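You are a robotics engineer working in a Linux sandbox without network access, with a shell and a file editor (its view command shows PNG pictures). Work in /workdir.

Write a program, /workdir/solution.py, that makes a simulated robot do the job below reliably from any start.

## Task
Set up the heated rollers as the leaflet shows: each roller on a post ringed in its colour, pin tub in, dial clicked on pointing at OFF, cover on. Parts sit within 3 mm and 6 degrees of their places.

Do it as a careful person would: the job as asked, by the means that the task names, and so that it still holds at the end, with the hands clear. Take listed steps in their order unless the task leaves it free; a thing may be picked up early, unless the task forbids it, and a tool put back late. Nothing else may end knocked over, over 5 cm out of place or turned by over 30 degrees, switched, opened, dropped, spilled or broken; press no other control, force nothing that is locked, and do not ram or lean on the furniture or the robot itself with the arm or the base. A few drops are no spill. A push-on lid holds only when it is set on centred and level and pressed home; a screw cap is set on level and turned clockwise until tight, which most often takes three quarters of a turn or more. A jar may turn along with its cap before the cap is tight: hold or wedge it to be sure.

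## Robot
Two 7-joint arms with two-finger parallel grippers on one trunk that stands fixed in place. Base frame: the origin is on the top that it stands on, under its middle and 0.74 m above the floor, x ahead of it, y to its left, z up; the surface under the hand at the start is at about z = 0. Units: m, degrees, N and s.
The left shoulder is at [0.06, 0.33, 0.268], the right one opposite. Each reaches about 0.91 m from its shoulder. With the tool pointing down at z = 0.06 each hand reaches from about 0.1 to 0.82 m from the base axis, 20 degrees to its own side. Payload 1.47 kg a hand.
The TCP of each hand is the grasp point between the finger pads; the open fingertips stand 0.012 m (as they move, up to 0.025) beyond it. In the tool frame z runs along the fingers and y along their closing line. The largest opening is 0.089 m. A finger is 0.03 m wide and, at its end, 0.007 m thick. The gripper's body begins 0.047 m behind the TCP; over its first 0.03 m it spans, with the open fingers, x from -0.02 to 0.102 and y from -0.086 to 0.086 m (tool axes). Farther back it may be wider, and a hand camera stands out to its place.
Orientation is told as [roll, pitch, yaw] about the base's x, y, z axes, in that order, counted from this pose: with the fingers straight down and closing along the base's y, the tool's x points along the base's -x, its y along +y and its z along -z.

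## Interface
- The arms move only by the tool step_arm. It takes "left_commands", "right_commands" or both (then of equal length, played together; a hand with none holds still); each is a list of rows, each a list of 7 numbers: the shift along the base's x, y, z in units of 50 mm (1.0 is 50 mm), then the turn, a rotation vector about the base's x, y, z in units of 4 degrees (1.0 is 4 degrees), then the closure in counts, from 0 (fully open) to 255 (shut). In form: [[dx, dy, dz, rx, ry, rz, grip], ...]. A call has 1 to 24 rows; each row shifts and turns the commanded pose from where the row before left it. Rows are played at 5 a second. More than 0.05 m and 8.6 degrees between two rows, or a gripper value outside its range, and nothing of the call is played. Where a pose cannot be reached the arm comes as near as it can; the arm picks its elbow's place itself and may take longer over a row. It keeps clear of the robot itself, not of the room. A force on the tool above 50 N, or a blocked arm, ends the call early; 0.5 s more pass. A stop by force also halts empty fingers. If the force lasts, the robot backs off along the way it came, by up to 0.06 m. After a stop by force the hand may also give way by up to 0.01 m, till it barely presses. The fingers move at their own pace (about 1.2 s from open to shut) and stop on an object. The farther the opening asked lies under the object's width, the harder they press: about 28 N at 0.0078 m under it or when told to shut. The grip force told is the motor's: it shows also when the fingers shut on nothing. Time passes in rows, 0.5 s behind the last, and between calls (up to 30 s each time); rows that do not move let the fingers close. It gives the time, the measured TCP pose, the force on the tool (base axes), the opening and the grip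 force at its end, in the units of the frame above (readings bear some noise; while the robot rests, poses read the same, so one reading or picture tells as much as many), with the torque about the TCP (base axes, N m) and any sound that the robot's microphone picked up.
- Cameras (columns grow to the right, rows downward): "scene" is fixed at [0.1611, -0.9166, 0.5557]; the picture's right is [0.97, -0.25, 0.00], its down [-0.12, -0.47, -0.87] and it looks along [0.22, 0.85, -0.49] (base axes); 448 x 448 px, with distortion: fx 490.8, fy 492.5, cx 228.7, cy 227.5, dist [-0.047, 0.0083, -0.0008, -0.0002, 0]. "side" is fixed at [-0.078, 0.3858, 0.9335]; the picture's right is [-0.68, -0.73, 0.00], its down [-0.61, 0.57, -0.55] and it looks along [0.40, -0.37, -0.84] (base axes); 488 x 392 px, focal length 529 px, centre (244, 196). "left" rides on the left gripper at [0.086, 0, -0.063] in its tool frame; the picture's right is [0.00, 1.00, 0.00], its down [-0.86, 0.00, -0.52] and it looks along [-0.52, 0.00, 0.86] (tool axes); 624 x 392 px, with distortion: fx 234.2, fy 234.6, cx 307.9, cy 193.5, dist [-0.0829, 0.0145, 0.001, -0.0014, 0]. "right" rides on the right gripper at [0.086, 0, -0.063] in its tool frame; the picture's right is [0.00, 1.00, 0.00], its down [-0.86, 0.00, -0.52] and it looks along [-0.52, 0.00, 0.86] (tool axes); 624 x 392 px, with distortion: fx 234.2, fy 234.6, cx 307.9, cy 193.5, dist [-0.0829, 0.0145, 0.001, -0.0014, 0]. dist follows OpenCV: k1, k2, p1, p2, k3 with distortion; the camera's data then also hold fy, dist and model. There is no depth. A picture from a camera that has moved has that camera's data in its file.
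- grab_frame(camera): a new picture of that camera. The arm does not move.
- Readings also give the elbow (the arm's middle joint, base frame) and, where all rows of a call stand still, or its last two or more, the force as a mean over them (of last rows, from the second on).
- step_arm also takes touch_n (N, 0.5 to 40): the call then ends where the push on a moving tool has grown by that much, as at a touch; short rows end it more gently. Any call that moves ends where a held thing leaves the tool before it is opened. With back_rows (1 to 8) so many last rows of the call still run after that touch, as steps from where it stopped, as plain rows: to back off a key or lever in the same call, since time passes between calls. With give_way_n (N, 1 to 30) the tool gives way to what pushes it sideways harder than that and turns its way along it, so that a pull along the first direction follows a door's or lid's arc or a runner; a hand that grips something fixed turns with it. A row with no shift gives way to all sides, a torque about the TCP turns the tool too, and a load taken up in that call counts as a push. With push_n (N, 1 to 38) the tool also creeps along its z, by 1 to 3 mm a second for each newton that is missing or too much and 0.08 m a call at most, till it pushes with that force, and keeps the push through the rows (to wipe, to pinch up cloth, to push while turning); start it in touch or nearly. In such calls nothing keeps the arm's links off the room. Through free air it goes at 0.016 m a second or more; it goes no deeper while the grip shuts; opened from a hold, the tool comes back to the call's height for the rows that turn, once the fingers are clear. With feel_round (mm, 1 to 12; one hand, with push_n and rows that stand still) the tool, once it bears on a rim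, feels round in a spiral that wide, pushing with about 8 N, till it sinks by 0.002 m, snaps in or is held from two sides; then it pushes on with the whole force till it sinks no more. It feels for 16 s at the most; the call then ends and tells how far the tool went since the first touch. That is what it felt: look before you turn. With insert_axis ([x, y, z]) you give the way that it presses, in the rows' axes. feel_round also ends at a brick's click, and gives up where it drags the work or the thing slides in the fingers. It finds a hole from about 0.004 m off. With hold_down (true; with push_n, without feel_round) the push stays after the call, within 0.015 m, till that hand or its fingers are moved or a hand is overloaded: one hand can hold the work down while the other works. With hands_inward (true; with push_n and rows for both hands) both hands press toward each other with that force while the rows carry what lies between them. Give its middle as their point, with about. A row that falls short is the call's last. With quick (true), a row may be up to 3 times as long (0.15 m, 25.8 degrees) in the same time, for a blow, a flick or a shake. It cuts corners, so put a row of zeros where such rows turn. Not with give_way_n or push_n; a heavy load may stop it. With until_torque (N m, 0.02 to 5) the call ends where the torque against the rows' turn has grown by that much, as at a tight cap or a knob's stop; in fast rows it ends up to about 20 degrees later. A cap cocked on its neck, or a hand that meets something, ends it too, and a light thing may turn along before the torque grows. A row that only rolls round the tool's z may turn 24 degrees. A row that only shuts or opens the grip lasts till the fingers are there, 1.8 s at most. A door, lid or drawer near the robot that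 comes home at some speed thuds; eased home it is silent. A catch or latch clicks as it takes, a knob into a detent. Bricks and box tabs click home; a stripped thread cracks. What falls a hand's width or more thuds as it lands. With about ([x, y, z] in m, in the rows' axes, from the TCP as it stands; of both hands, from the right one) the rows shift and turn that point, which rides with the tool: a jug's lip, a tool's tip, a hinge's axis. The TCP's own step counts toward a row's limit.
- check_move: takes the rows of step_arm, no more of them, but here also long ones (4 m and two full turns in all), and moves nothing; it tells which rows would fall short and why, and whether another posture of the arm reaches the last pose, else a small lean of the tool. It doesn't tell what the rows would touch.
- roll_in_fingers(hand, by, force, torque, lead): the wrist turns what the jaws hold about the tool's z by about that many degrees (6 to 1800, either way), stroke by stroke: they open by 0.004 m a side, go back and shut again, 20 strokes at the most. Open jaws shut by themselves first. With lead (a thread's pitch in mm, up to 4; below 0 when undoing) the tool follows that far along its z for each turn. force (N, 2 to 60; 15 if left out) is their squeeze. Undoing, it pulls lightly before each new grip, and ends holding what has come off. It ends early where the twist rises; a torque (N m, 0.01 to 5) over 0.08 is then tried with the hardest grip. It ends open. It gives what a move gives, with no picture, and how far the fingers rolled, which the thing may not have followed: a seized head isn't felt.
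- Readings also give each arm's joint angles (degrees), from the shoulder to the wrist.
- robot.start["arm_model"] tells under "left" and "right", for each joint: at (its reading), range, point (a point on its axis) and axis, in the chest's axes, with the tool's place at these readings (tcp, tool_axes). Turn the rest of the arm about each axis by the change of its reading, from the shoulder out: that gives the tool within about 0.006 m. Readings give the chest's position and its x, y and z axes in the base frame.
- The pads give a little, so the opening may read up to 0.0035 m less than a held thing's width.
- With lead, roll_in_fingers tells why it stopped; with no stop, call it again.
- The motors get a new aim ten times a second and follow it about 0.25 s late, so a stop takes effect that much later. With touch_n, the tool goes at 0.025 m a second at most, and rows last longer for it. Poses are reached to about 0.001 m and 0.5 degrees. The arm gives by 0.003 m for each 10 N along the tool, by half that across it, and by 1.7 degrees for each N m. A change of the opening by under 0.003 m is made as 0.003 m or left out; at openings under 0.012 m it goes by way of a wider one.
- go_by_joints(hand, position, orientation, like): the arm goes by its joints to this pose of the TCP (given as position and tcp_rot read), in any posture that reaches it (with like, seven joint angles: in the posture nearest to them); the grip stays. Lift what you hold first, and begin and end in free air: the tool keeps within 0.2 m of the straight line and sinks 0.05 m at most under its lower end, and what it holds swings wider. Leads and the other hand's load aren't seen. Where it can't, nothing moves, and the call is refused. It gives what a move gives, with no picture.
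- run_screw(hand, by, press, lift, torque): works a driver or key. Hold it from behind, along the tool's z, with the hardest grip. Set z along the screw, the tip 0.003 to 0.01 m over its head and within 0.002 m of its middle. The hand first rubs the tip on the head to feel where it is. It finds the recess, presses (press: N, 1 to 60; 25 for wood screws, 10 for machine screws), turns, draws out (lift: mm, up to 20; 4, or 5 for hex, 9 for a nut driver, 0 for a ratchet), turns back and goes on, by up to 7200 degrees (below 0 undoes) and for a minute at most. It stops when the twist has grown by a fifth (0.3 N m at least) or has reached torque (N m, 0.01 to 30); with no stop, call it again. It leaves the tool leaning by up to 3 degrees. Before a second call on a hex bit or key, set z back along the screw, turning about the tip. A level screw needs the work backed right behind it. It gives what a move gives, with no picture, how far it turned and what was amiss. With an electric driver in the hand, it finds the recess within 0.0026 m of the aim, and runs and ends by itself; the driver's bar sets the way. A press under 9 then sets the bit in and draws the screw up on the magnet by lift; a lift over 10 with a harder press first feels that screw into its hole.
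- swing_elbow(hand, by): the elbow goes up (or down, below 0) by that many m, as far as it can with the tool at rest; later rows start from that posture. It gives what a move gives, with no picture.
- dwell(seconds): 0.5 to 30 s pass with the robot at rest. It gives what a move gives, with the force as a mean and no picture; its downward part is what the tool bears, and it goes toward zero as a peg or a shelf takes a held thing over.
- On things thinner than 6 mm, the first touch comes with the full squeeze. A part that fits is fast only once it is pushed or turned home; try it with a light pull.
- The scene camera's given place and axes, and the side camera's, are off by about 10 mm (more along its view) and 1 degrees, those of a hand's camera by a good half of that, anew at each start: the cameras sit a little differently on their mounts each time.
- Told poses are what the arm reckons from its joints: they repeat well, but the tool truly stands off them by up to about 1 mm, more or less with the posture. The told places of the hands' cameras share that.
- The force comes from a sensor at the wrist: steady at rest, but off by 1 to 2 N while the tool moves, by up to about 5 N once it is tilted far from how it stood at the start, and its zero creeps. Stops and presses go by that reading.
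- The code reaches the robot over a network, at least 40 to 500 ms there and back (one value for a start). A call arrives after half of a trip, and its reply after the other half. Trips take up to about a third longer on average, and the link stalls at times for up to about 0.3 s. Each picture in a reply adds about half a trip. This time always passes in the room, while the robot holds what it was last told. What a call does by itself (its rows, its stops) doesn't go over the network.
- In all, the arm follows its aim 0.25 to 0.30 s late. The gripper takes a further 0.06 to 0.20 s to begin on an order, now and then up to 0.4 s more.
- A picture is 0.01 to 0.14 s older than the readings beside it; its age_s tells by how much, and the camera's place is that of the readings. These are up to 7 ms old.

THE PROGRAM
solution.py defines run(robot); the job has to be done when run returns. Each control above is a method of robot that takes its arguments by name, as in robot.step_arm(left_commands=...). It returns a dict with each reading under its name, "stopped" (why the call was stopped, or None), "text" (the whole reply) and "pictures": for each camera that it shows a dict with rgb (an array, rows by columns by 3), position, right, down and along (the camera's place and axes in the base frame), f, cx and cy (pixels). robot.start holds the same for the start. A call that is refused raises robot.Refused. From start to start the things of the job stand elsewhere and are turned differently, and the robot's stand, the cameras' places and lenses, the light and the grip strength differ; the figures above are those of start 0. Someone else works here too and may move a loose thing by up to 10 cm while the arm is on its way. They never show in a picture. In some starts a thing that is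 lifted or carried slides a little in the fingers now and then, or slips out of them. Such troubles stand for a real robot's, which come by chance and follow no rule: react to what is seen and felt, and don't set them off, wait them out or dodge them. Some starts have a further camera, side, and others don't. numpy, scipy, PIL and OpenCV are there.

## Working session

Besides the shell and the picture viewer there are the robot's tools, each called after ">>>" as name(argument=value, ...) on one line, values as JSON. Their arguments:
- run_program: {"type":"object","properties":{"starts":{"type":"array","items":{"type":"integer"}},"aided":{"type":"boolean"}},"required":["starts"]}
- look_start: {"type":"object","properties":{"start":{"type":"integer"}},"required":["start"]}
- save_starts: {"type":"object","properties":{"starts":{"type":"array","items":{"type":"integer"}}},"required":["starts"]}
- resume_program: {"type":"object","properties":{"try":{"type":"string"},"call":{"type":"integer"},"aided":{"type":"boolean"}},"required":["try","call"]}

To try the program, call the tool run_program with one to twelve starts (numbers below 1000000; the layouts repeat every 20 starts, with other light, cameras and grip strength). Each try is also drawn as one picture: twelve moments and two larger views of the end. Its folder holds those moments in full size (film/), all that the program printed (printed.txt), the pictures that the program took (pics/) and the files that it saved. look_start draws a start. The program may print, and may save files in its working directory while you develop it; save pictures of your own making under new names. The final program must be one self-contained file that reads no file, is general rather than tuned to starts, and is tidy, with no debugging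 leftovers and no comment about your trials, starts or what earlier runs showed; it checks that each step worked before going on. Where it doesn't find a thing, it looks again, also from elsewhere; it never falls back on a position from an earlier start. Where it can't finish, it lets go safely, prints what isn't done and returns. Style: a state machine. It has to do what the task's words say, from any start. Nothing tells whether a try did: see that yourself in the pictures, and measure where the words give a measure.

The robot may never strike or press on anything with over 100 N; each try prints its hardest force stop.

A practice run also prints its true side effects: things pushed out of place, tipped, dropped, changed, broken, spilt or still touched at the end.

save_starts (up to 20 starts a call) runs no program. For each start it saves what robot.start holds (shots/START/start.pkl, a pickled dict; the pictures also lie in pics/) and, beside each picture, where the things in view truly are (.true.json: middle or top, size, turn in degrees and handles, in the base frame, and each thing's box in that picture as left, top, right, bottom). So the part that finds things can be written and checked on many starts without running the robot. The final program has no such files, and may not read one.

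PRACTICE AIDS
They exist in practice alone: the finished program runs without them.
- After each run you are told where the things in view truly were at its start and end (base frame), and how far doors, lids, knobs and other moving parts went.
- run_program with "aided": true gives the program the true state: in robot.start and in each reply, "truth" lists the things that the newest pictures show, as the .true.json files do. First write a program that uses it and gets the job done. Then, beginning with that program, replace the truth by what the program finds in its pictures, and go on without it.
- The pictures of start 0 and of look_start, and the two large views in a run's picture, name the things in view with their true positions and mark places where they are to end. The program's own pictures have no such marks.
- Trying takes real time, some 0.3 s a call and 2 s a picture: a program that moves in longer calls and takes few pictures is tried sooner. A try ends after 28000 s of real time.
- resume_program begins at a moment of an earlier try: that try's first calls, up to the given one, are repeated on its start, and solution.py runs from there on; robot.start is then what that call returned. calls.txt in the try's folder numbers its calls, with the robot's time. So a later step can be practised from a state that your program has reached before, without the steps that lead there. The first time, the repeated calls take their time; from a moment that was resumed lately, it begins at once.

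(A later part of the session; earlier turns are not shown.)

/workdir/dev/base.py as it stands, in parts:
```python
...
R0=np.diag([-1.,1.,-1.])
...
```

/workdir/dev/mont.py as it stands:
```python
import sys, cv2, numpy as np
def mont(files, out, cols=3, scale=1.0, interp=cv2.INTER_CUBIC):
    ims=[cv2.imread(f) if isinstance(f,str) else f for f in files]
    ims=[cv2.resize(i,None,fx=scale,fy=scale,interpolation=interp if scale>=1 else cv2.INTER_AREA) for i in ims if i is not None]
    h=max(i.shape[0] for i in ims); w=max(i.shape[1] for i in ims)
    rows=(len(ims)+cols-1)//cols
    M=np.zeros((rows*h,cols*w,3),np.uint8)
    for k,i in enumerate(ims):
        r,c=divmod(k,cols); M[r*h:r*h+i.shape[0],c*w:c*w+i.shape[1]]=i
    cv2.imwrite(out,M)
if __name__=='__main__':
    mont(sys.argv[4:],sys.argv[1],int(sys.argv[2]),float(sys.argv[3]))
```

>>> run_program(starts=[0,2,5,14], aided=true)

```text
start 0: the program ran to its end; ended at 81 s after 65 calls; force stops 0; side effects: none; picture: runs/004_start0/film.png
truly, at the start (base frame, m): roller heater middle [0.275, -0.077, 0.051], turned -144.0 degrees; pink hair roller middle [0.422, 0.35, 0.042], turned -90.0 degrees; pink hair roller middle [0.314, 0.216, 0.042], turned 170.0 degrees; pink hair roller middle [0.291, 0.361, 0.042], turned 159.0 degrees; purple hair roller middle [0.443, 0.276, 0.042], turned 28.0 degrees; purple hair roller middle [0.487, 0.172, 0.035], turned 5.0 degrees; purple hair roller middle [0.234, 0.287, 0.042], turned -10.0 degrees; purple hair roller middle [0.233, 0.161, 0.042], turned 18.0 degrees; teal hair roller middle [0.403, 0.189, 0.042], turned -146.0 degrees; teal hair roller middle [0.351, 0.324, 0.042], turned -173.0 degrees; teal hair roller middle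 [0.34, 0.152, 0.042], turned -90.0 degrees; teal hair roller middle [0.34, 0.284, 0.042], turned -90.0 degrees; pin tub middle [0.245, -0.331, 0.033], turned -90.0 degrees; roller cover middle [0.399, -0.401, 0.065], turned -90.0 degrees; heat dial middle [0.271, -0.436, 0.017], turned -87.0 degrees; roller set leaflet middle [0.601, 0.001, 0.133], turned -88.0 degrees
truly, at the end (base frame, m): roller heater middle [0.275, -0.077, 0.051], turned -144.0 degrees; pink hair roller middle [0.422, 0.35, 0.042], turned -90.0 degrees; pink hair roller middle [0.314, 0.216, 0.042], turned 170.0 degrees; pink hair roller middle [0.291, 0.361, 0.042], turned 159.0 degrees; purple hair roller middle [0.443, 0.276, 0.042], turned 28.0 degrees; purple hair roller middle [0.487, 0.172, 0.035], turned 5.0 degrees; purple hair roller middle [0.234, 0.287, 0.042], turned -10.0 degrees; purple hair roller middle [0.233, 0.161, 0.042], turned 18.0 degrees; teal hair roller middle [0.403, 0.189, 0.042], turned -146.0 degrees; teal hair roller middle [0.351, 0.324, 0.042], turned -173.0 degrees; teal hair roller middle [0.34, 0.152, 0.042], turned -90.0 degrees; teal hair roller middle [0.34, 0.284, 0.042], turned -90.0 degrees; pin tub middle [0.245, -0.331, 0.033], turned -90.0 degrees; roller cover middle [0.399, -0.401, 0.065], turned -90.0 degrees; heat dial middle [0.271, -0.436, 0.017], turned -87.0 degrees; pink t-shirt middle [0.388, 0.531, 0.048], its own corners (two of the hem, then the upper outer ends) [[0.379, 0.625, 0.008], [0.407, 0.521, 0.006], [0.259, 0.612, 0.016], [0.447, 0.6, 0.005]], the middle of its top edge [0.355, 0.421, 0.008], 12% lying open
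733, -0.0628, 0.2435] [3.9, 17.9, -149.0] err [ 0.1  0.5 -0.2] F [0.6, 0.3, -0.3] w 0.089 0.1 None t 62.3 [63.1, -5.6, 6.7, 122.1, -19.7, 64.3, 108.9] {}
go left [0.4057, 0.1806, 0.3245] [-11.3, 28.3, -140.4] err [-0.5  0.6 -0.4] F [0.7, 0.1, -0.8] w 0.089 0.0 None t 64.2 [39.3, -17.5, 1.8, 122.4, -29.0, 83.7, 88.9] {}
   asked [ 41.3 -17.2   0.2 122.  -29.4  84.1  89.3] dq max 22 sim 1.9 real 1.9
move left [0.4055, 0.1801, 0.3246] [-11.3, 28.4, -140.5] err [-0.7  0.1 -0.3] F [0.9, 0.2, -0.6] w 0.089 0.0 None t 65.1 [39.4, -17.4, 1.9, 122.4, -29.1, 83.7, 89.0] {}
go left [0.2026, 0.1527, 0.3161] [0.4, 40.5, -134.8] err [-0.3  0.1 -0.1] F [0.5, 0.4, -0.7] w 0.089 0.0 None t 67.2 [80.3, -36.0, 4.4, 138.9, -29.0, 102.5, 128.5] {}
   asked [ 85.1 -35.5   0.7 138.5 -30.2 104.  130.4] dq max 46 sim 2.1 real 2.3
move left [0.2029, 0.1527, 0.3163] [0.2, 40.4, -134.8] err [0.  0.1 0.1] F [0.6, 0.2, -0.6] w 0.089 0.0 None t 68.1 [80.2, -35.8, 4.3, 138.7, -28.9, 102.6, 128.3] {}
go left [0.3316, 0.2917, 0.3221] [1.5, 30.5, -43.9] err [ 0.2 -0.2  0. ] F [0.2, 0.3, -0.5] w 0.089 0.1 None t 70.5 [22.3, -17.6, -1.3, 119.3, -13.7, 105.8, 156.3] {}
   asked [ 2.080e+01 -1.770e+01  1.000e-01  1.195e+02 -1.360e+01  1.056e+02
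  1.557e+02] dq max 59 sim 2.4 real 2.5
move left [0.3316, 0.2916, 0.3221] [1.6, 30.6, -44.1] err [ 0.2 -0.3  0. ] F [0.3, 0.4, -0.5] w 0.089 0.1 None t 71.3 [22.4, -17.6, -1.3, 119.4, -13.8, 105.8, 156.2] {}
go left [0.4756, 0.4421, 0.316] [-6.3, 39.6, -3.9] err [-0.   0.7 -0.9] F [-0.1, 0.2, -0.2] w 0.089 0.0 None t 73.6 [-12.3, 27.5, 0.2, 67.1, -5.0, 125.2, 164.8] {}
   asked [-12.1  27.5   0.   67.   -5.1 125.3 164.7] dq max 52 sim 2.3 real 2.0
move left [0.4755, 0.4416, 0.3162] [-6.2, 39.6, -4.0] err [-0.1  0.2 -0.7] F [0.0, 0.1, 0.0] w 0.089 0.1 None t 74.5 [-12.2, 27.4, 0.2, 67.2, -5.1, 125.1, 164.8] {}
go left [0.2991, 0.5077, 0.3258] [-8.7, 26.3, -3.7] err [ 0.   0.2 -0.4] F [0.2, 0.1, 0.2] w 0.089 0.0 None t 76.6 [-29.3, -12.5, -1.0, 113.1, -7.3, 106.1, 147.7] {}
   asked [-30.3 -12.8   0.  113.3  -7.3 105.9 147.6] dq max 46 sim 2.1 real 2.3
move left [0.2988, 0.5076, 0.3261] [-8.7, 26.3, -3.8] err [-0.3  0.1 -0.1] F [-0.1, 0.2, -0.1] w 0.089 0.0 None t 77.5 [-29.3, -12.5, -1.0, 113.1, -7.4, 106.2, 147.7] {}
go left [0.3302, 0.5203, 0.3602] [0.1, 0.0, -90.2] err [0.2 0.3 0.2] F [0.3, 0.3, 0.0] w 0.089 0.0 None t 80.5 [-34.3, -28.3, -0.6, 121.9, -0.3, 86.4, 54.9] {}
   asked [-35.1 -28.3   0.  121.8   0.   86.4  54.9] dq max 93 sim 3.0 real 2.6

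start 2: the program ran to its end; ended at 88 s after 65 calls; force stops 0; side effects: none; picture: runs/004_start2/film.png
truly, at the start (base frame, m): roller heater middle [0.283, -0.063, 0.051], turned 167.0 degrees; pink hair roller middle [0.422, 0.35, 0.042], turned -90.0 degrees; pink hair roller middle [0.358, 0.191, 0.042], turned 14.0 degrees; pink hair roller middle [0.188, 0.397, 0.019], turned 72.0 degrees; purple hair roller middle [0.437, 0.283, 0.042], turned -135.0 degrees; purple hair roller middle [0.422, 0.152, 0.042], turned -90.0 degrees; purple hair roller middle [0.294, 0.329, 0.042], turned -150.0 degrees; purple hair roller middle [0.184, 0.145, 0.016], turned -89.0 degrees; teal hair roller middle [0.422, 0.218, 0.042], turned -90.0 degrees; teal hair roller middle [0.319, 0.388, 0.04], turned -92.0 degrees; teal hair roller middle [0.371, 0.138, 0.042], turned 26.0 degrees; teal hair roller middle [0.325, 0.262, 0.042], turned -50.0 degrees; pin tub middle [0.233, -0.279, 0.033], turned -97.0 degrees; roller cover middle [0.392, -0.394, 0.065], turned -91.0 degrees; heat dial middle [0.258, -0.42, 0.017], turned 53.0 degrees; roller set leaflet middle [0.62, -0.117, 0.133], turned -90.0 degrees
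truly, at the end (base frame, m): roller heater middle [0.283, -0.063, 0.051], turned 167.0 degrees; pink hair roller middle [0.422, 0.35, 0.042], turned -90.0 degrees; pink hair roller middle [0.358, 0.191, 0.042], turned 14.0 degrees; pink hair roller middle [0.188, 0.397, 0.019], turned 72.0 degrees; purple hair roller middle [0.437, 0.283, 0.042], turned -135.0 degrees; purple hair roller middle [0.422, 0.152, 0.042], turned -90.0 degrees; purple hair roller middle [0.294, 0.329, 0.042], turned -150.0 degrees; purple hair roller middle [0.184, 0.145, 0.016], turned -89.0 degrees; teal hair roller middle [0.422, 0.218, 0.042], turned -90.0 degrees; teal hair roller middle [0.319, 0.388, 0.04], turned -92.0 degrees; teal hair roller middle [0.371, 0.138, 0.042], turned 26.0 degrees; teal hair roller middle [0.325, 0.262, 0.042], turned -50.0 degrees; pin tub middle [0.233, -0.279, 0.033], turned -97.0 degrees; roller cover middle [0.392, -0.394, 0.065], turned -91.0 degrees; heat dial middle [0.258, -0.42, 0.017], turned 53.0 degrees; pink t-shirt middle [0.388, 0.531, 0.048], its own corners (two of the hem, then the upper outer ends) [[0.38, 0.625, 0.008], [0.407, 0.521, 0.006], [0.259, 0.611, 0.016], [0.448, 0.6, 0.005]], the middle of its top edge [0.356, 0.42, 0.008], 12% lying open
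.1, -149.1] err [ 0.2  0.  -0.6] F [-0.2, 0.3, -0.2] w 0.0888 0.1 None t 67.2 [64.2, -7.3, 4.1, 124.0, -20.1, 63.8, 107.6] {}
go left [0.4061, 0.1794, 0.3249] [-11.4, 28.1, -140.5] err [-0.1 -0.6  0. ] F [-0.1, 0.0, 0.0] w 0.0888 0.1 None t 69.9 [39.4, -17.2, 1.7, 122.0, -28.9, 83.9, 88.7] {}
   asked [ 41.2 -17.3   0.2 122.1 -29.4  84.1  89.3] dq max 23 sim 2.7 real 2.4
move left [0.4061, 0.1794, 0.3248] [-11.4, 28.1, -140.5] err [-0.1 -0.6 -0.1] F [0.0, -0.1, 0.1] w 0.0888 0.1 None t 71.6 [39.4, -17.2, 1.7, 122.0, -28.9, 83.9, 88.7] {}
go left [0.2032, 0.1524, 0.3166] [0.2, 40.5, -134.9] err [ 0.3 -0.2  0.4] F [-0.1, 0.0, 0.2] w 0.0888 0.0 None t 73.8 [80.3, -35.8, 4.3, 138.7, -29.1, 102.6, 128.3] {}
   asked [ 85.1 -35.6   0.7 138.5 -30.2 104.  130.4] dq max 46 sim 2.2 real 2.2
move left [0.2033, 0.1525, 0.3165] [0.0, 40.4, -134.9] err [ 0.4 -0.1  0.3] F [-0.1, 0.1, -0.1] w 0.0888 0.0 None t 74.9 [80.2, -35.7, 4.2, 138.6, -28.9, 102.6, 128.2] {}
go left [0.3318, 0.2917, 0.3223] [1.6, 30.3, -44.0] err [ 0.4 -0.2  0.2] F [-0.4, -0.2, -0.1] w 0.0888 0.0 None t 77.4 [21.8, -17.8, -0.9, 119.4, -13.7, 105.6, 156.1] {}
   asked [ 2.070e+01 -1.780e+01  1.000e-01  1.196e+02 -1.360e+01  1.056e+02
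  1.557e+02] dq max 60 sim 2.5 real 2.6
move left [0.3316, 0.2916, 0.3222] [1.7, 30.3, -44.2] err [ 0.2 -0.3  0.1] F [-0.3, -0.2, -0.1] w 0.0888 0.1 None t 78.3 [22.0, -17.8, -0.9, 119.5, -13.8, 105.6, 156.1] {}
go left [0.4756, 0.4415, 0.317] [-6.5, 39.8, -4.0] err [-0.   0.1  0.1] F [-0.4, -0.2, -0.3] w 0.0888 0.1 None t 80.8 [-12.2, 27.6, 0.1, 66.8, -5.0, 125.5, 164.7] {}
   asked [-12.2  27.4   0.   67.1  -5.1 125.3 164.7] dq max 52 sim 2.5 real 2.0
move left [0.4756, 0.4413, 0.3169] [-6.4, 39.8, -4.1] err [-0.  -0.1  0. ] F [-0.5, -0.3, -0.3] w 0.0888 0.0 None t 81.7 [-12.2, 27.6, 0.1, 66.8, -5.0, 125.5, 164.7] {}
go left [0.2991, 0.5075, 0.3255] [-8.5, 26.2, -4.0] err [ 0.   0.  -0.7] F [-0.3, -0.3, -0.4] w 0.0888 0.1 None t 84.2 [-29.6, -12.7, -0.5, 113.3, -7.4, 105.9, 147.5] {}
   asked [-30.4 -12.8   0.  113.3  -7.3 105.9 147.5] dq max 47 sim 2.5 real 2.2
move left [0.299, 0.5075, 0.3256] [-8.5, 26.2, -4.0] err [-0.1  0.  -0.6] F [-0.2, -0.2, -0.3] w 0.0888 0.0 None t 85.1 [-29.6, -12.7, -0.6, 113.3, -7.5, 105.9, 147.5] {}
go left [0.3295, 0.52, 0.36] [0.1, 0.0, -90.0] err [-0.5  0.   0. ] F [-0.2, -0.3, -0.1] w 0.0888 0.1 None t 88.2 [-34.6, -28.4, -0.5, 122.0, -0.2, 86.3, 55.0] {}
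   asked [-35.2 -28.2   0.  121.9  -0.   86.4  54.8] dq max 93 sim 3.1 real 2.7

start 5: the program ran to its end; ended at 95 s after 65 calls; force stops 0; side effects: none; picture: runs/004_start5/film.png
truly, at the start (base frame, m): roller heater middle [0.282, -0.145, 0.051], turned -7.0 degrees; pink hair roller middle [0.422, 0.3, 0.042], turned -90.0 degrees; pink hair roller middle [0.374, 0.164, 0.042], turned -94.0 degrees; pink hair roller middle [0.191, 0.33, 0.019], turned 69.0 degrees; purple hair roller middle [0.491, 0.232, 0.016], turned -90.0 degrees; purple hair roller middle [0.492, 0.115, 0.016], turned -89.0 degrees; purple hair roller middle [0.246, 0.247, 0.042], turned 17.0 degrees; purple hair roller middle [0.136, 0.15, 0.034], turned -85.0 degrees; teal hair roller middle [0.422, 0.168, 0.042], turned -90.0 degrees; teal hair roller middle [0.306, 0.273, 0.042], turned -18.0 degrees; teal hair roller middle [0.314, 0.09, 0.042], turned -156.0 degrees; teal hair roller middle [0.314, 0.222, 0.042], turned 87.0 degrees; pin tub middle [0.245, -0.381, 0.033], turned -90.0 degrees; roller cover middle [0.399, -0.451, 0.065], turned -90.0 degrees; heat dial middle [0.211, -0.551, 0.015], turned 90.0 degrees; pink t-shirt middle [0.386, 0.504, 0.048], its own corners (two of the hem, then the upper outer ends) [[0.378, 0.576, 0.007], [0.412, 0.476, 0.005], [0.244, 0.538, 0.017], [0.447, 0.552, 0.005]], the middle of its top edge [0.369, 0.368, 0.007], 13% lying open
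truly, at the end (base frame, m): roller heater middle [0.282, -0.145, 0.051], turned -7.0 degrees; pink hair roller middle [0.422, 0.3, 0.042], turned -90.0 degrees; pink hair roller middle [0.374, 0.164, 0.042], turned -94.0 degrees; pink hair roller middle [0.191, 0.33, 0.019], turned 69.0 degrees; purple hair roller middle [0.491, 0.232, 0.016], turned -90.0 degrees; purple hair roller middle [0.492, 0.115, 0.016], turned -89.0 degrees; purple hair roller middle [0.246, 0.247, 0.042], turned 17.0 degrees; purple hair roller middle [0.136, 0.15, 0.034], turned -85.0 degrees; teal hair roller middle [0.422, 0.168, 0.042], turned -90.0 degrees; teal hair roller middle [0.306, 0.273, 0.042], turned -18.0 degrees; teal hair roller middle [0.314, 0.09, 0.042], turned -156.0 degrees; teal hair roller middle [0.314, 0.222, 0.042], turned 87.0 degrees; pin tub middle [0.245, -0.381, 0.033], turned -90.0 degrees; roller cover middle [0.399, -0.451, 0.065], turned -90.0 degrees; heat dial middle [0.211, -0.551, 0.015], turned 90.0 degrees; pink t-shirt middle [0.386, 0.504, 0.048], its own corners (two of the hem, then the upper outer ends) [[0.378, 0.576, 0.007], [0.412, 0.476, 0.005], [0.244, 0.538, 0.017], [0.447, 0.552, 0.005]], the middle of its top edge [0.369, 0.368, 0.007], 13% lying open
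-148.8] err [-0.   0.   0.2] F [0.7, 0.2, -0.3] w 0.0888 0.1 None t 72.2 [70.4, 7.3, 1.8, 106.9, -20.1, 67.6, 110.8] {}
go left [0.463, 0.1807, 0.3163] [-3.2, 40.8, -47.1] err [-0.4  0.3  0.2] F [-0.2, 0.9, 0.6] w 0.0888 0.1 None t 75.1 [27.2, 25.9, -0.1, 70.0, -11.8, 123.4, 158.2] {}
   asked [ 27.1  26.3  -0.   69.6 -11.9 123.7 158.2] dq max 56 sim 2.9 real 2.7
move left [0.4629, 0.1801, 0.3164] [-3.1, 40.8, -47.2] err [-0.5 -0.3  0.3] F [-0.3, 0.8, 0.6] w 0.0888 0.1 None t 76.1 [27.3, 26.0, -0.1, 70.0, -11.8, 123.4, 158.1] {}
go left [0.232, 0.1404, 0.3185] [8.6, 37.4, -84.6] err [-0.1 -0.1  0.2] F [0.8, 0.8, 0.1] w 0.0888 0.0 None t 78.9 [63.5, -18.6, 3.5, 123.0, -19.1, 108.1, 158.3] {}
   asked [ 6.750e+01 -1.860e+01  1.000e-01  1.230e+02 -1.970e+01  1.085e+02
  1.592e+02] dq max 53 sim 2.8 real 2.7
move left [0.2322, 0.1405, 0.3184] [8.7, 37.4, -84.6] err [0.1 0.  0.1] F [0.7, 0.7, 0.1] w 0.0888 0.1 None t 79.9 [63.4, -18.7, 3.6, 123.1, -19.2, 108.1, 158.3] {}
go left [0.3314, 0.2923, 0.3221] [1.4, 30.3, -44.0] err [0.  0.4 0. ] F [-0.1, 1.0, 0.7] w 0.0888 0.0 None t 82.3 [21.5, -17.8, -0.9, 119.4, -13.5, 105.7, 155.9] {}
   asked [ 2.070e+01 -1.770e+01  1.000e-01  1.195e+02 -1.360e+01  1.057e+02
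  1.557e+02] dq max 43 sim 2.4 real 1.9
move left [0.3313, 0.2921, 0.322] [1.5, 30.4, -44.2] err [-0.1  0.2 -0.1] F [-0.1, 0.8, 0.4] w 0.0888 0.0 None t 83.4 [21.7, -17.8, -0.8, 119.5, -13.7, 105.6, 155.9] {}
go left [0.4759, 0.442, 0.3168] [-6.1, 39.8, -3.9] err [ 0.3  0.6 -0.1] F [-0.5, 0.8, 0.6] w 0.0888 0.1 None t 86.2 [-12.1, 27.7, 0.0, 66.8, -5.1, 125.4, 164.8] {}
   asked [-12.1  27.4   0.   67.   -5.1 125.3 164.7] dq max 52 sim 2.8 real 2.4
move left [0.4758, 0.4417, 0.3171] [-6.1, 39.8, -3.9] err [0.2 0.3 0.2] F [-0.4, 0.5, 0.6] w 0.0888 0.0 None t 87.2 [-12.1, 27.6, 0.0, 66.9, -5.2, 125.4, 164.7] {}
go left [0.2987, 0.5078, 0.3259] [-8.6, 26.3, -4.0] err [-0.4  0.3 -0.3] F [-0.2, 0.5, 0.4] w 0.0888 0.1 None t 90.0 [-30.3, -12.7, 0.0, 113.3, -7.3, 105.9, 147.4] {}
   asked [-30.3 -12.8   0.  113.3  -7.3 105.9 147.6] dq max 46 sim 2.8 real 2.6
move left [0.2991, 0.5077, 0.326] [-8.6, 26.3, -4.0] err [ 0.   0.2 -0.2] F [-0.2, 0.4, 0.5] w 0.0888 0.1 None t 91.0 [-30.3, -12.6, 0.0, 113.2, -7.4, 106.0, 147.4] {}
go left [0.3299, 0.5202, 0.3599] [-0.1, -0.2, -89.9] err [-0.1  0.2 -0.1] F [0.1, 0.3, 0.1] w 0.0888 0.1 None t 94.5 [-34.5, -28.2, -0.5, 121.8, -0.1, 86.5, 55.1] {}
   asked [-35.2 -28.3   0.  121.9   0.   86.4  54.9] dq max 93 sim 3.5 real 3.0

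start 14: the program ran to its end; ended at 77 s after 65 calls; force stops 0; side effects: none; picture: runs/004_start14/film.png
truly, at the start (base frame, m): roller heater middle [0.236, -0.073, 0.051], turned -95.0 degrees; pink hair roller middle [0.349, 0.349, 0.042], turned 149.0 degrees; pink hair roller middle [0.317, 0.219, 0.042], turned -9.0 degrees; pink hair roller middle [0.208, 0.35, 0.042], turned -90.0 degrees; purple hair roller middle [0.447, 0.291, 0.016], turned -86.0 degrees; purple hair roller middle [0.337, 0.157, 0.042], turned -127.0 degrees; purple hair roller middle [0.208, 0.284, 0.042], turned -90.0 degrees; purple hair roller middle [0.104, 0.151, 0.034], turned -166.0 degrees; teal hair roller middle [0.372, 0.218, 0.042], turned -90.0 degrees; teal hair roller middle [0.289, 0.387, 0.04], turned -80.0 degrees; teal hair roller middle [0.256, 0.141, 0.042], turned -10.0 degrees; teal hair roller middle [0.278, 0.308, 0.042], turned -122.0 degrees; pin tub middle [0.173, -0.383, 0.033], turned 129.0 degrees; roller cover middle [0.349, -0.401, 0.065], turned -90.0 degrees; heat dial middle [0.17, -0.456, 0.017], turned -101.0 degrees; roller set leaflet middle [0.558, -0.036, 0.133], turned -91.0 degrees
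truly, at the end (base frame, m): roller heater middle [0.236, -0.073, 0.051], turned -95.0 degrees; pink hair roller middle [0.349, 0.349, 0.042], turned 149.0 degrees; pink hair roller middle [0.317, 0.219, 0.042], turned -9.0 degrees; pink hair roller middle [0.208, 0.35, 0.042], turned -90.0 degrees; purple hair roller middle [0.447, 0.291, 0.016], turned -86.0 degrees; purple hair roller middle [0.337, 0.157, 0.042], turned -127.0 degrees; purple hair roller middle [0.208, 0.284, 0.042], turned -90.0 degrees; purple hair roller middle [0.104, 0.151, 0.034], turned -166.0 degrees; teal hair roller middle [0.372, 0.218, 0.042], turned -90.0 degrees; teal hair roller middle [0.289, 0.387, 0.04], turned -80.0 degrees; teal hair roller middle [0.256, 0.141, 0.042], turned -10.0 degrees; teal hair roller middle [0.278, 0.308, 0.042], turned -122.0 degrees; pin tub middle [0.173, -0.383, 0.033], turned 129.0 degrees; roller cover middle [0.349, -0.401, 0.065], turned -90.0 degrees; heat dial middle [0.17, -0.456, 0.017], turned -101.0 degrees; pink t-shirt middle [0.338, 0.531, 0.048], its own corners (two of the hem, then the upper outer ends) [[0.329, 0.625, 0.008], [0.357, 0.521, 0.006], [0.209, 0.612, 0.016], [0.397, 0.6, 0.005]], the middle of its top edge [0.305, 0.421, 0.008], 12% lying open
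.7]}
   asked [ 41.3 -17.2   0.2 122.  -29.4  84.1  89.3] dq max 27 sim 2.5 real 2.4
move left [0.4061, 0.1803, 0.3247] [-11.3, 28.5, -140.3] err [-0.1  0.3 -0.2] F [-0.1, -0.5, 0.4] w 0.0889 0.1 None t 62.3 [38.9, -17.4, 2.3, 122.3, -29.1, 83.7, 89.1] {'head pan, tilt': [-7.6, 63.7]}
go left [0.2029, 0.1528, 0.3159] [0.2, 40.8, -135.0] err [ 0.   0.2 -0.3] F [0.0, -0.5, 0.4] w 0.0889 0.1 None t 64.2 [80.3, -35.7, 4.4, 138.9, -29.2, 102.6, 128.4] {'head pan, tilt': [-7.6, 63.7]}
   asked [ 85.1 -35.5   0.7 138.5 -30.2 103.9 130.4] dq max 46 sim 1.9 real 2.0
move left [0.2033, 0.1528, 0.3159] [-0.1, 40.7, -135.1] err [ 0.4  0.2 -0.3] F [-0.1, -0.1, 0.6] w 0.0889 0.1 None t 65.0 [80.2, -35.6, 4.3, 138.7, -29.1, 102.6, 128.3] {'head pan, tilt': [-7.6, 63.7]}
go left [0.3314, 0.2921, 0.3225] [1.4, 30.2, -44.1] err [0.  0.2 0.4] F [-0.6, 0.2, -0.5] w 0.0889 0.0 None t 67.3 [22.2, -17.9, -1.3, 119.5, -13.7, 105.7, 156.0] {'head pan, tilt': [-7.6, 63.7]}
   asked [ 2.070e+01 -1.770e+01  1.000e-01  1.195e+02 -1.360e+01  1.056e+02
  1.557e+02] dq max 59 sim 2.3 real 2.7
move left [0.3314, 0.292, 0.3224] [1.5, 30.3, -44.2] err [0.  0.1 0.3] F [-0.6, 0.0, -0.2] w 0.0889 0.1 None t 68.1 [22.3, -17.9, -1.3, 119.6, -13.8, 105.6, 156.0] {'head pan, tilt': [-7.6, 63.7]}
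go left [0.4762, 0.4415, 0.3166] [-6.2, 39.6, -4.1] err [ 0.6  0.1 -0.3] F [0.4, 0.2, -0.1] w 0.0889 0.1 None t 70.2 [-12.2, 27.6, 0.2, 66.9, -5.2, 125.3, 164.7] {'head pan, tilt': [-7.6, 63.7]}
   asked [-12.1  27.5   0.   67.   -5.1 125.3 164.7] dq max 53 sim 2.1 real 2.5
move left [0.4755, 0.4414, 0.317] [-6.2, 39.6, -4.2] err [-0.1 -0.   0.1] F [-0.2, 0.0, -0.1] w 0.0889 0.1 None t 71.0 [-12.2, 27.3, 0.2, 67.2, -5.3, 125.2, 164.6] {'head pan, tilt': [-7.6, 63.7]}
go left [0.2984, 0.5078, 0.3258] [-8.7, 26.1, -3.8] err [-0.7  0.3 -0.4] F [0.1, 0.0, -0.1] w 0.0889 0.0 None t 73.1 [-29.7, -12.8, -0.7, 113.4, -7.3, 106.0, 147.5] {'head pan, tilt': [-7.6, 63.7]}
   asked [-30.3 -12.8   0.  113.3  -7.3 105.9 147.6] dq max 46 sim 2.1 real 2.2
move left [0.2989, 0.5077, 0.3259] [-8.7, 26.2, -3.9] err [-0.2  0.2 -0.3] F [0.2, 0.0, -0.1] w 0.0889 0.0 None t 74.0 [-29.6, -12.7, -0.7, 113.3, -7.3, 106.0, 147.6] {'head pan, tilt': [-7.6, 63.7]}
go left [0.3305, 0.5201, 0.3603] [-0.2, -0.1, -89.8] err [0.5 0.1 0.3] F [-0.1, -0.2, 0.1] w 0.0889 0.1 None t 76.8 [-34.3, -28.0, -0.6, 121.6, -0.3, 86.6, 55.4] {'head pan, tilt': [-7.6, 63.7]}
   asked [-35.1 -28.2   0.  121.8   0.   86.4  54.9] dq max 93 sim 2.8 real 2.7
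```

```bash
cd /workdir; ls -la --time-style=full-iso runs/ runs/*/printed.txt | cut -c30-; cut -c1-200 runs/004_start0/printed.txt | grep -v ^move | head -50
```

```text
0 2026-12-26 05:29:50.383765443 +0000 runs/002_start0/printed.txt
1 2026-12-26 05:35:58.975780990 +0000 runs/003_start0/printed.txt
7 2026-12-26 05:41:19.815794522 +0000 runs/004_start0/printed.txt
7 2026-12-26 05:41:18.043794448 +0000 runs/004_start14/printed.txt
4 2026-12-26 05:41:20.211794539 +0000 runs/004_start2/printed.txt
2 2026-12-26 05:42:11.889345969 +0000 runs/004_start5/printed.txt



 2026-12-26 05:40:06.815791443 +0000 .
 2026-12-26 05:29:09.263763709 +0000 ..
 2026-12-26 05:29:59.371765822 +0000 002_start0
 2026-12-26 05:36:15.439781684 +0000 003_start0
 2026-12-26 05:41:30.491794973 +0000 004_start0
 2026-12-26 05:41:27.715794856 +0000 004_start14
 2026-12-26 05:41:30.047794954 +0000 004_start2
 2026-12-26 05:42:23.479797208 +0000 004_start5
go left [0.3301, 0.5204, 0.3595] [0.0, 0.1, 90.2] err [ 0.1  0.4 -0.5] F [0.1, 0.3, -0.3] w 0.089 0.0 None t 4.6 [-36.3, -28.2, 0.8, 121.9, 0.4, 86.3, -125.5] {}
   asked [ -35.1  -28.3   -0.   121.8   -0.    86.4 -125.1] dq max 100 sim 2.9 real 3.5
go right [0.3667, -0.0392, 0.3607] [7.5, 32.9, 4.1] err [-0.1 -0.   0.2] F [-1.1, 0.2, -0.4] w 0.089 0.1 None t 6.2 [30.8, 9.5, -0.8, 85.3, 22.3, 110.8, -148.6] {}
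   asked [  30.     9.9    0.    84.9   22.4  111.3 -148.5] dq max 25 sim 1.6 real 1.8
go right [0.2765, -0.0907, 0.2436] [3.8, 17.7, 31.2] err [-0.3 -0.  -0.1] F [-0.2, 0.4, 0.1] w 0.089 0.2 None t 9.2 [45.1, -15.2, -2.3, 128.6, 6.7, 83.3, -169.4] {}
   asked [  46.8  -15.    -3.9  128.3    6.4   83.5 -169. ] dq max 43 sim 2.2 real 2.2
go right [0.2734, -0.0911, 0.2439] [-3.5, 17.9, 148.6] err [ 0.2 -0.4  0.2] F [0.1, 0.0, 0.4] w 0.089 0.2 None t 16.4 [56.7, -34.1, 2.8, 147.2, -18.2, 64.5, 97.4] {}
   asked [ 6.020e+01 -3.420e+01 -1.000e-01  1.473e+02 -2.000e+01  6.480e+01
  9.890e+01] dq max 268 sim 6.3 real 6.2
go right [0.2735, -0.0634, 0.2441] [4.0, 18.0, -148.8] err [ 0.3 -0.1  0.4] F [0.3, -0.3, 0.2] w 0.089 0.0 None t 19.7 [55.9, -37.9, 1.5, 152.1, -13.3, 52.0, 33.6] {}
   asked [ 57.8 -37.9  -0.3 152.2 -14.6  52.1  34.6] dq max 63 sim 2.4 real 2.4
go right [0.2609, -0.0789, 0.244] [3.8, 17.9, -58.9] err [-0.4 -0.1  0.3] F [-0.2, -0.3, -0.4] w 0.089 0.0 None t 24.1 [40.9, -36.8, -0.3, 149.6, 19.1, 61.6, -88.2] {}
   asked [ 40.8 -36.6  -0.2 149.5  19.3  61.6 -88.4] dq max 122 sim 3.5 real 3.6
go right [0.4065, -0.2384, 0.3307] [-2.8, 21.1, -136.2] err [-0.1 -0.3  0.3] F [0.1, -0.5, -0.2] w 0.089 0.1 None t 27.1 [6.8, -36.7, -0.6, 138.0, 16.3, 64.3, -43.3] {}
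   asked [ 6.300e+00 -3.670e+01 -1.000e-01  1.381e+02  1.650e+01  6.420e+01
 -4.360e+01] dq max 45 sim 2.1 real 2.2
go right [0.2605, -0.21, 0.3298] [0.3, 21.6, -45.0] err [ 0.3 -0.   0.1] F [-0.5, -0.2, -0.5] w 0.089 0.1 None t 30.8 [12.6, -41.0, -0.9, 135.5, 17.6, 97.1, -122.6] {}
   asked [  10.9  -40.8    0.2  135.3   18.1   97.5 -123.5] dq max 80 sim 2.8 real 2.9
go right [0.3313, -0.3502, 0.3226] [0.8, 29.8, -44.5] err [-0.1 -0.2 -0. ] F [-0.6, -0.3, -0.4] w 0.089 0.1 None t 33.7 [-15.4, -19.2, -1.9, 120.8, 13.8, 104.6, -152.0] {}
   asked [-1.750e+01 -1.920e+01 -1.000e-01  1.207e+02  1.410e+01  1.048e+02
 -1.523e+02] dq max 30 sim 2.0 real 1.8
go right [0.4346, -0.4831, 0.3199] [-10.9, 35.1, -96.5] err [ 0.1 -0.2  0.1] F [-1.0, -1.0, -0.7] w 0.089 0.0 None t 36.6 [-36.4, 6.2, -0.7, 96.8, 23.8, 105.0, -123.7] {}
   asked [-3.720e+01  6.200e+00  1.000e-01  9.690e+01  2.390e+01  1.050e+02
 -1.239e+02] dq max 28 sim 2.0 real 2.0
go right [0.2593, -0.5479, 0.3173] [6.0, 38.5, -86.1] err [ 0.8 -0.1 -0.1] F [-0.3, -1.5, -0.9] w 0.089 0.1 None t 40.2 [-61.3, -10.0, -3.2, 115.3, 19.6, 108.2, -155.6] {}
   asked [ -64.9  -10.2   -0.   115.5   19.9  108.3 -156.1] dq max 32 sim 2.7 real 2.5
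go right [0.3299, -0.5203, 0.3596] [-0.1, 0.1, -90.1] err [-0.1 -0.3 -0.4] F [0.3, 0.3, -0.2] w 0.089 0.1 None t 43.6 [-35.4, -28.2, 0.1, 121.8, 0.1, 86.5, -125.1] {}
   asked [ -35.1  -28.2   -0.   121.9   -0.    86.4 -125.1] dq max 31 sim 1.8 real 1.7
go left [0.3666, 0.0399, 0.3604] [-7.4, 33.1, -4.2] err [-0.2  0.7 -0.1] F [0.0, 0.0, 0.0] w 0.089 0.2 None t 46.6 [28.1, 9.6, 2.3, 85.2, 21.9, 110.9, -148.4] {}
   asked [  30.     9.9    0.    84.9   22.4  111.3 -148.5] dq max 66 sim 3.0 real 2.6
go left [0.2704, -0.072, 0.2445] [0.0, 17.6, -44.8] err [0.3 0.1 0.5] F [0.3, -0.2, -0.5] w 0.089 0.1 None t 50.0 [57.0, 10.4, 3.2, 99.7, 4.1, 86.9, -165.4] {}
   asked [  60.    10.3    0.    99.8    4.5   86.8 -165.9] dq max 32 sim 1.7 real 1.8
go left [0.2769, -0.0904, 0.2432] [3.7, 17.8, 31.2] err [ 0.1  0.3 -0.5] F [0.1, 0.1, 0.0] w 0.089 0.0 None t 53.3 [54.5, 3.6, 0.2, 110.7, 18.4, 71.8, -101.5] {}
   asked [  54.6    3.7   -0.   110.5   18.5   72.  -101.6] dq max 64 sim 2.4 real 2.3
go left [0.2888, -0.0756, 0.2438] [3.9, 17.9, 121.4] err [ 0.1 -0.4  0.1] F [0.1, 0.0, 0.2] w 0.089 0.1 None t 57.2 [56.0, -13.3, 3.2, 134.3, 6.8, 41.2, -4.4] {}
   asked [ 59.4 -13.3  -0.  134.4   5.5  41.1  -3.7] dq max 98 sim 3.0 real 2.9
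go left [0.2732, -0.0629, 0.2436] [3.9, 17.9, -148.9] err [-0.   0.4 -0.1] F [0.4, 0.1, -0.3] w 0.089 0.0 None t 61.5 [63.1, -5.6, 6.7, 122.1, -19.7, 64.3, 109.0] {}
   asked [ 70.1  -5.3   0.  121.8 -20.4  64.7 109.6] dq max 114 sim 3.4 real 3.5
go left [0.4057, 0.1806, 0.3245] [-11.3, 28.3, -140.4] err [-0.5  0.6 -0.4] F [0.7, 0.1, -0.8] w 0.089 0.0 None t 64.2 [39.3, -17.5, 1.8, 122.4, -29.0, 83.7, 88.9] {}
   asked [ 41.3 -17.2   0.2 122.  -29.4  84.1  89.3] dq max 22 sim 1.9 real 1.9
go left [0.2026, 0.1527, 0.3161] [0.4, 40.5, -134.8] err [-0.3  0.1 -0.1] F [0.5, 0.4, -0.7] w 0.089 0.0 None t 67.2 [80.3, -36.0, 4.4, 138.9, -29.0, 102.5, 128.5] {}
   asked [ 85.1 -35.5   0.7 138.5 -30.2 104.  130.4] dq max 46 sim 2.1 real 2.3
go left [0.3316, 0.2917, 0.3221] [1.5, 30.5, -43.9] err [ 0.2 -0.2  0. ] F [0.2, 0.3, -0.5] w 0.089 0.1 None t 70.5 [22.3, -17.6, -1.3, 119.3, -13.7, 105.8, 156.3] {}
   asked [ 2.080e+01 -1.770e+01  1.000e-01  1.195e+02 -1.360e+01  1.056e+02
  1.557e+02] dq max 59 sim 2.4 real 2.5
go left [0.4756, 0.4421, 0.316] [-6.3, 39.6, -3.9] err [-0.   0.7 -0.9] F [-0.1, 0.2, -0.2] w 0.089 0.0 None t 73.6 [-12.3, 27.5, 0.2, 67.1, -5.0, 125.2, 164.8] {}
   asked [-12.1  27.5   0.   67.   -5.1 125.3 164.7] dq max 52 sim 2.3 real 2.0
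go left [0.2991, 0.5077, 0.3258] [-8.7, 26.3, -3.7] err [ 0.   0.2 -0.4] F [0.2, 0.1, 0.2] w 0.089 0.0 None t 76.6 [-29.3, -12.5, -1.0, 113.1, -7.3, 106.1, 147.7] {}
   asked [-30.3 -12.8   0.  113.3  -7.3 105.9 147.6] dq max 46 sim 2.1 real 2.3
go left [0.3302, 0.5203, 0.3602] [0.1, 0.0, -90.2] err [0.2 0.3 0.2] F [0.3, 0.3, 0.0] w 0.089 0.0 None t 80.5 [-34.3, -28.3, -0.6, 121.9, -0.3, 86.4, 54.9] {}
```

```bash
cd /workdir; python3 dev/mont.py view/a.png 3 1 runs/004_start2/v0[1,6-9].png runs/004_start2/v10.png runs/004_start2/v1[2,6-9].png runs/004_start2/v20.png; grep -h -i "refused\|NO WAY" runs/004*/printed.txt
```

```text
(no output)
```

View /workdir/view/a.png

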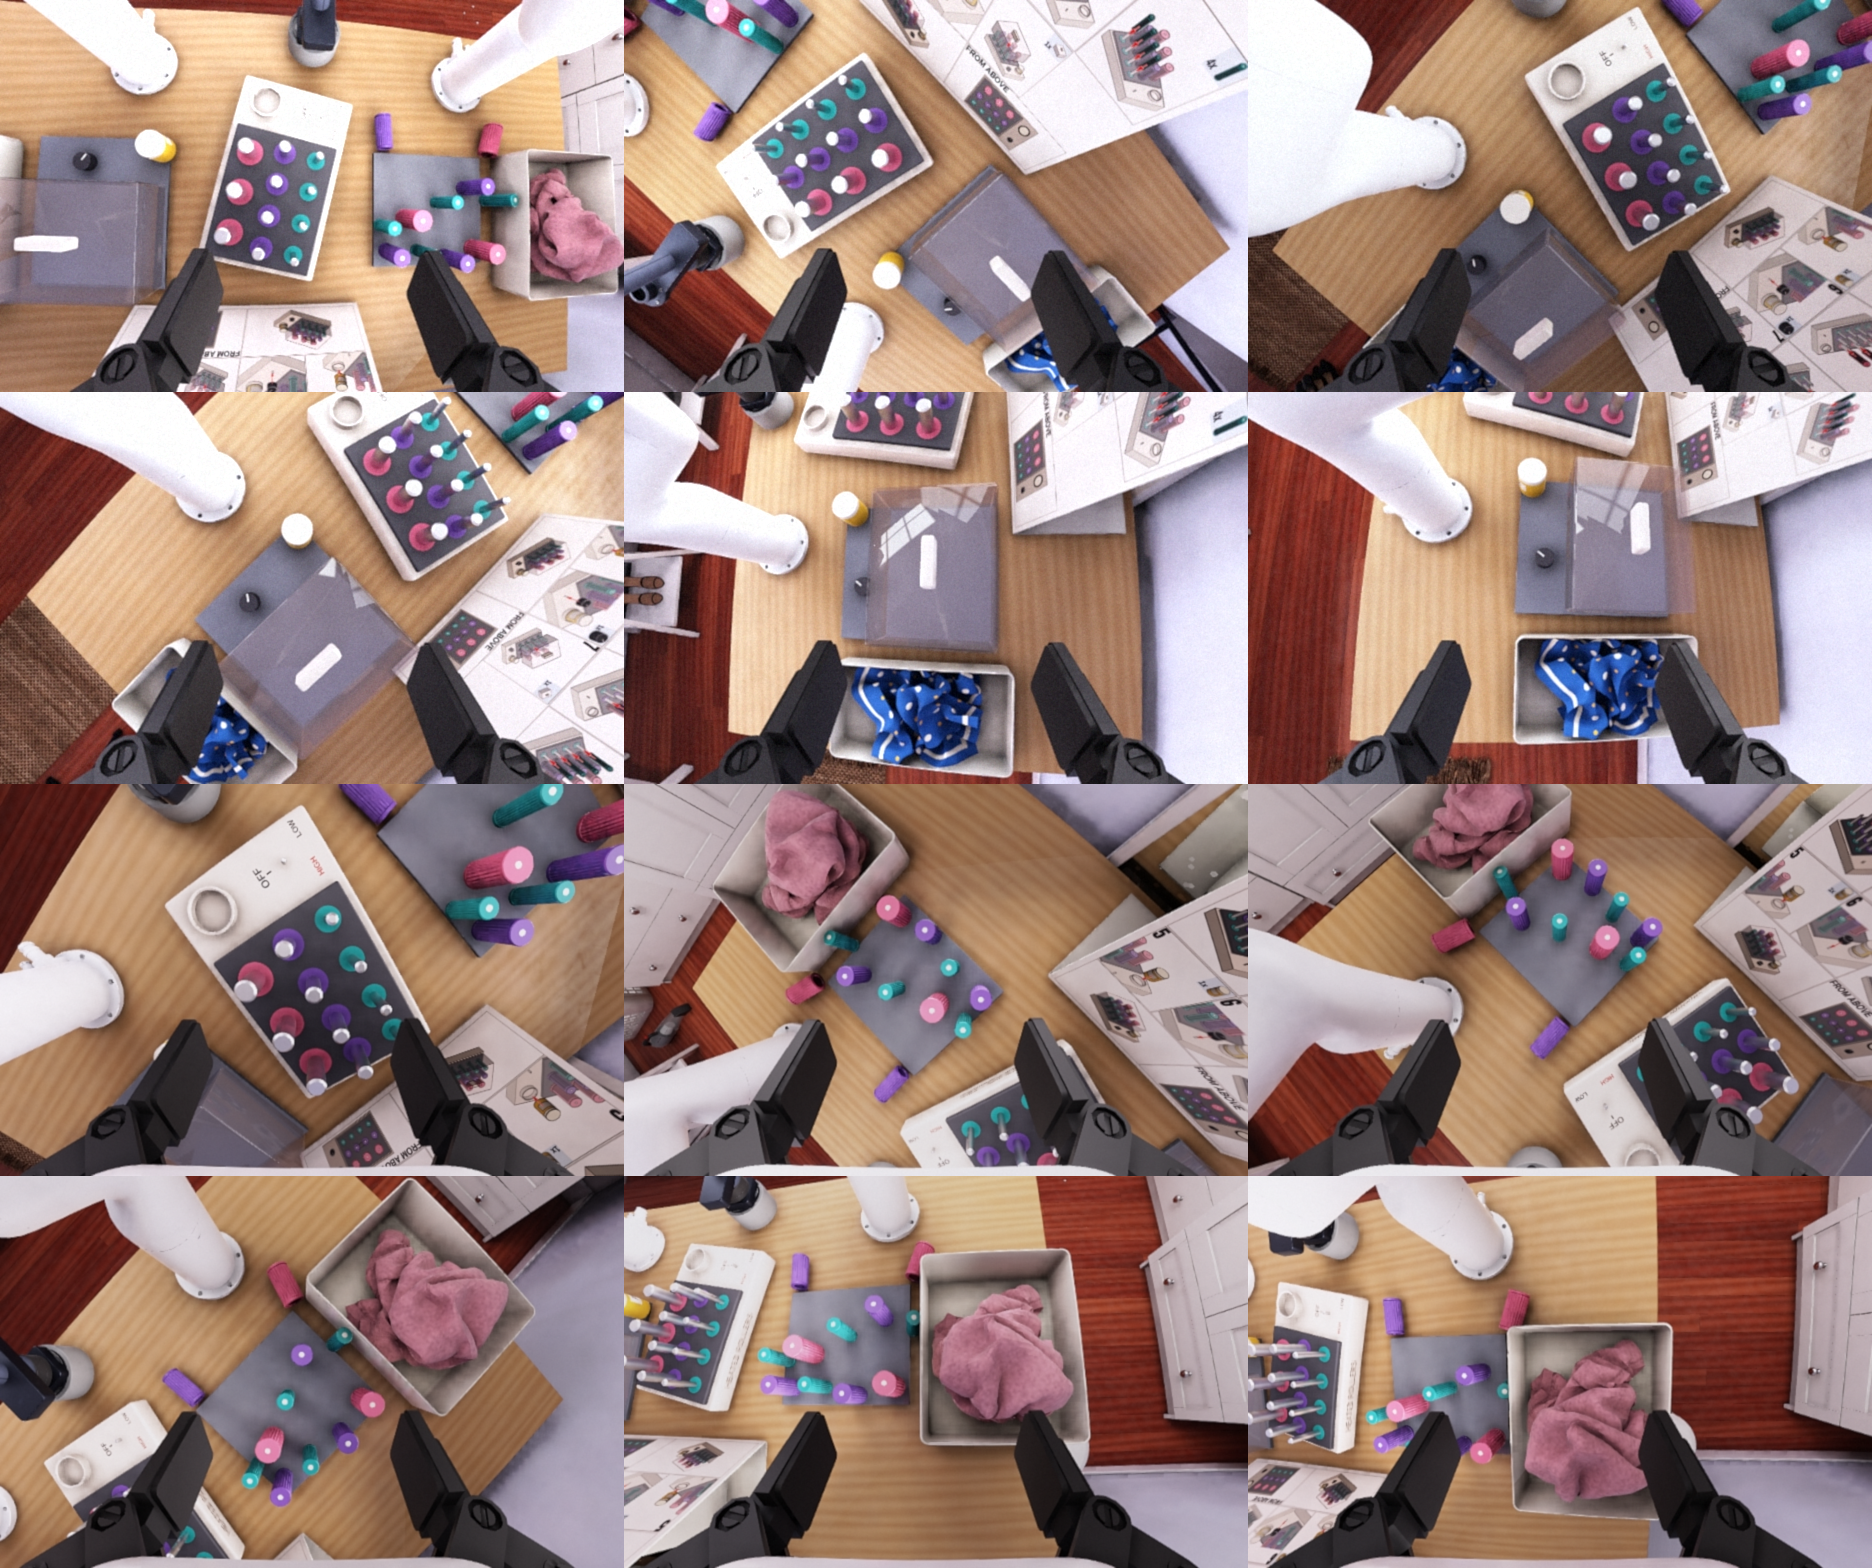

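```bash
cd /workdir; cat > dev/vis0.py <<'E'
import numpy as np, cv2, pickle, glob
from scipy.spatial.transform import Rotation as Rot
from scipy.optimize import least_squares
from scipy.ndimage import map_coordinates
class View:
    def __init__(s,f):
        d=pickle.load(open(f,'rb')); p=d['pic']; s.d=d; s.cam=d.get('cam','right'); s.f=f
        s.rgb=p['rgb']; s.p0=np.array(p['position']); s.R0=Rot.from_matrix(np.c_[p['right'],p['down'],p['along']]).as_matrix()
        s.fx,s.fy,s.cx,s.cy=p['f'],p.get('fy',p['f']),p['cx'],p['cy']; s.dist=np.array(p.get('dist',np.zeros(5)),float)
        s.set(np.zeros(6))
    def set(s,m):
        s.p=s.p0+s.R0@m[:3]; s.R=s.R0@Rot.from_rotvec(m[3:6]).as_matrix()
    def project(s,P):
        c=(P-s.p)@s.R; x=c[...,0]/c[...,2]; y=c[...,1]/c[...,2]; r=x*x+y*y; k1,k2,p1,p2,k3=s.dist
        g=1+r*(k1+r*(k2+r*k3))
        return np.stack([s.fx*(x*g+2*p1*x*y+p2*(r+2*x*x))+s.cx,s.fy*(y*g+p1*(r+2*y*y)+2*p2*x*y)+s.cy],-1)
    def rays(s,uv):
        K=np.array([[s.fx,0,s.cx],[0,s.fy,s.cy],[0,0,1]])
        n=cv2.undistortPoints(np.array(uv,float).reshape(-1,1,2),K,s.dist).reshape(-1,2)
        return np.c_[n,np.ones(len(n))]@s.R.T
def rz(a): return np.array([[np.cos(a),-np.sin(a),0],[np.sin(a),np.cos(a),0],[0,0,1]])
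def rectify(v,c,yaw,z,w=0.2,h=0.13,res=0.00025):
    X,Y=np.meshgrid(np.arange(-w,w,res),np.arange(h,-h,-res))
    P=np.stack([X,Y,X*0+z],-1)@rz(yaw).T+[c[0],c[1],0]
    uv=v.project(P).astype(np.float32)
    return cv2.remap(v.rgb[...,::-1],uv[...,0],uv[...,1],cv2.INTER_CUBIC)
E
python3 - <<'E'
import sys; sys.path.insert(0,'dev')
from vis0 import *
v=View('runs/004_start0/v03.pkl')
im=rectify(v,[0.275,-0.077],np.radians(-144),0.042)
for x in range(0,1600,80): cv2.line(im,(x,0),(x,12),(0,0,255)); cv2.putText(im,str((x-800)//4),(x,25),0,0.4,(0,0,255))
for y in range(40,1040,80): cv2.line(im,(0,y),(12,y),(0,0,255)); cv2.putText(im,str((520-y)//4),(14,y),0,0.4,(0,0,255))
cv2.imwrite('view/a.png',im)
E
```

```text
(no output)
```

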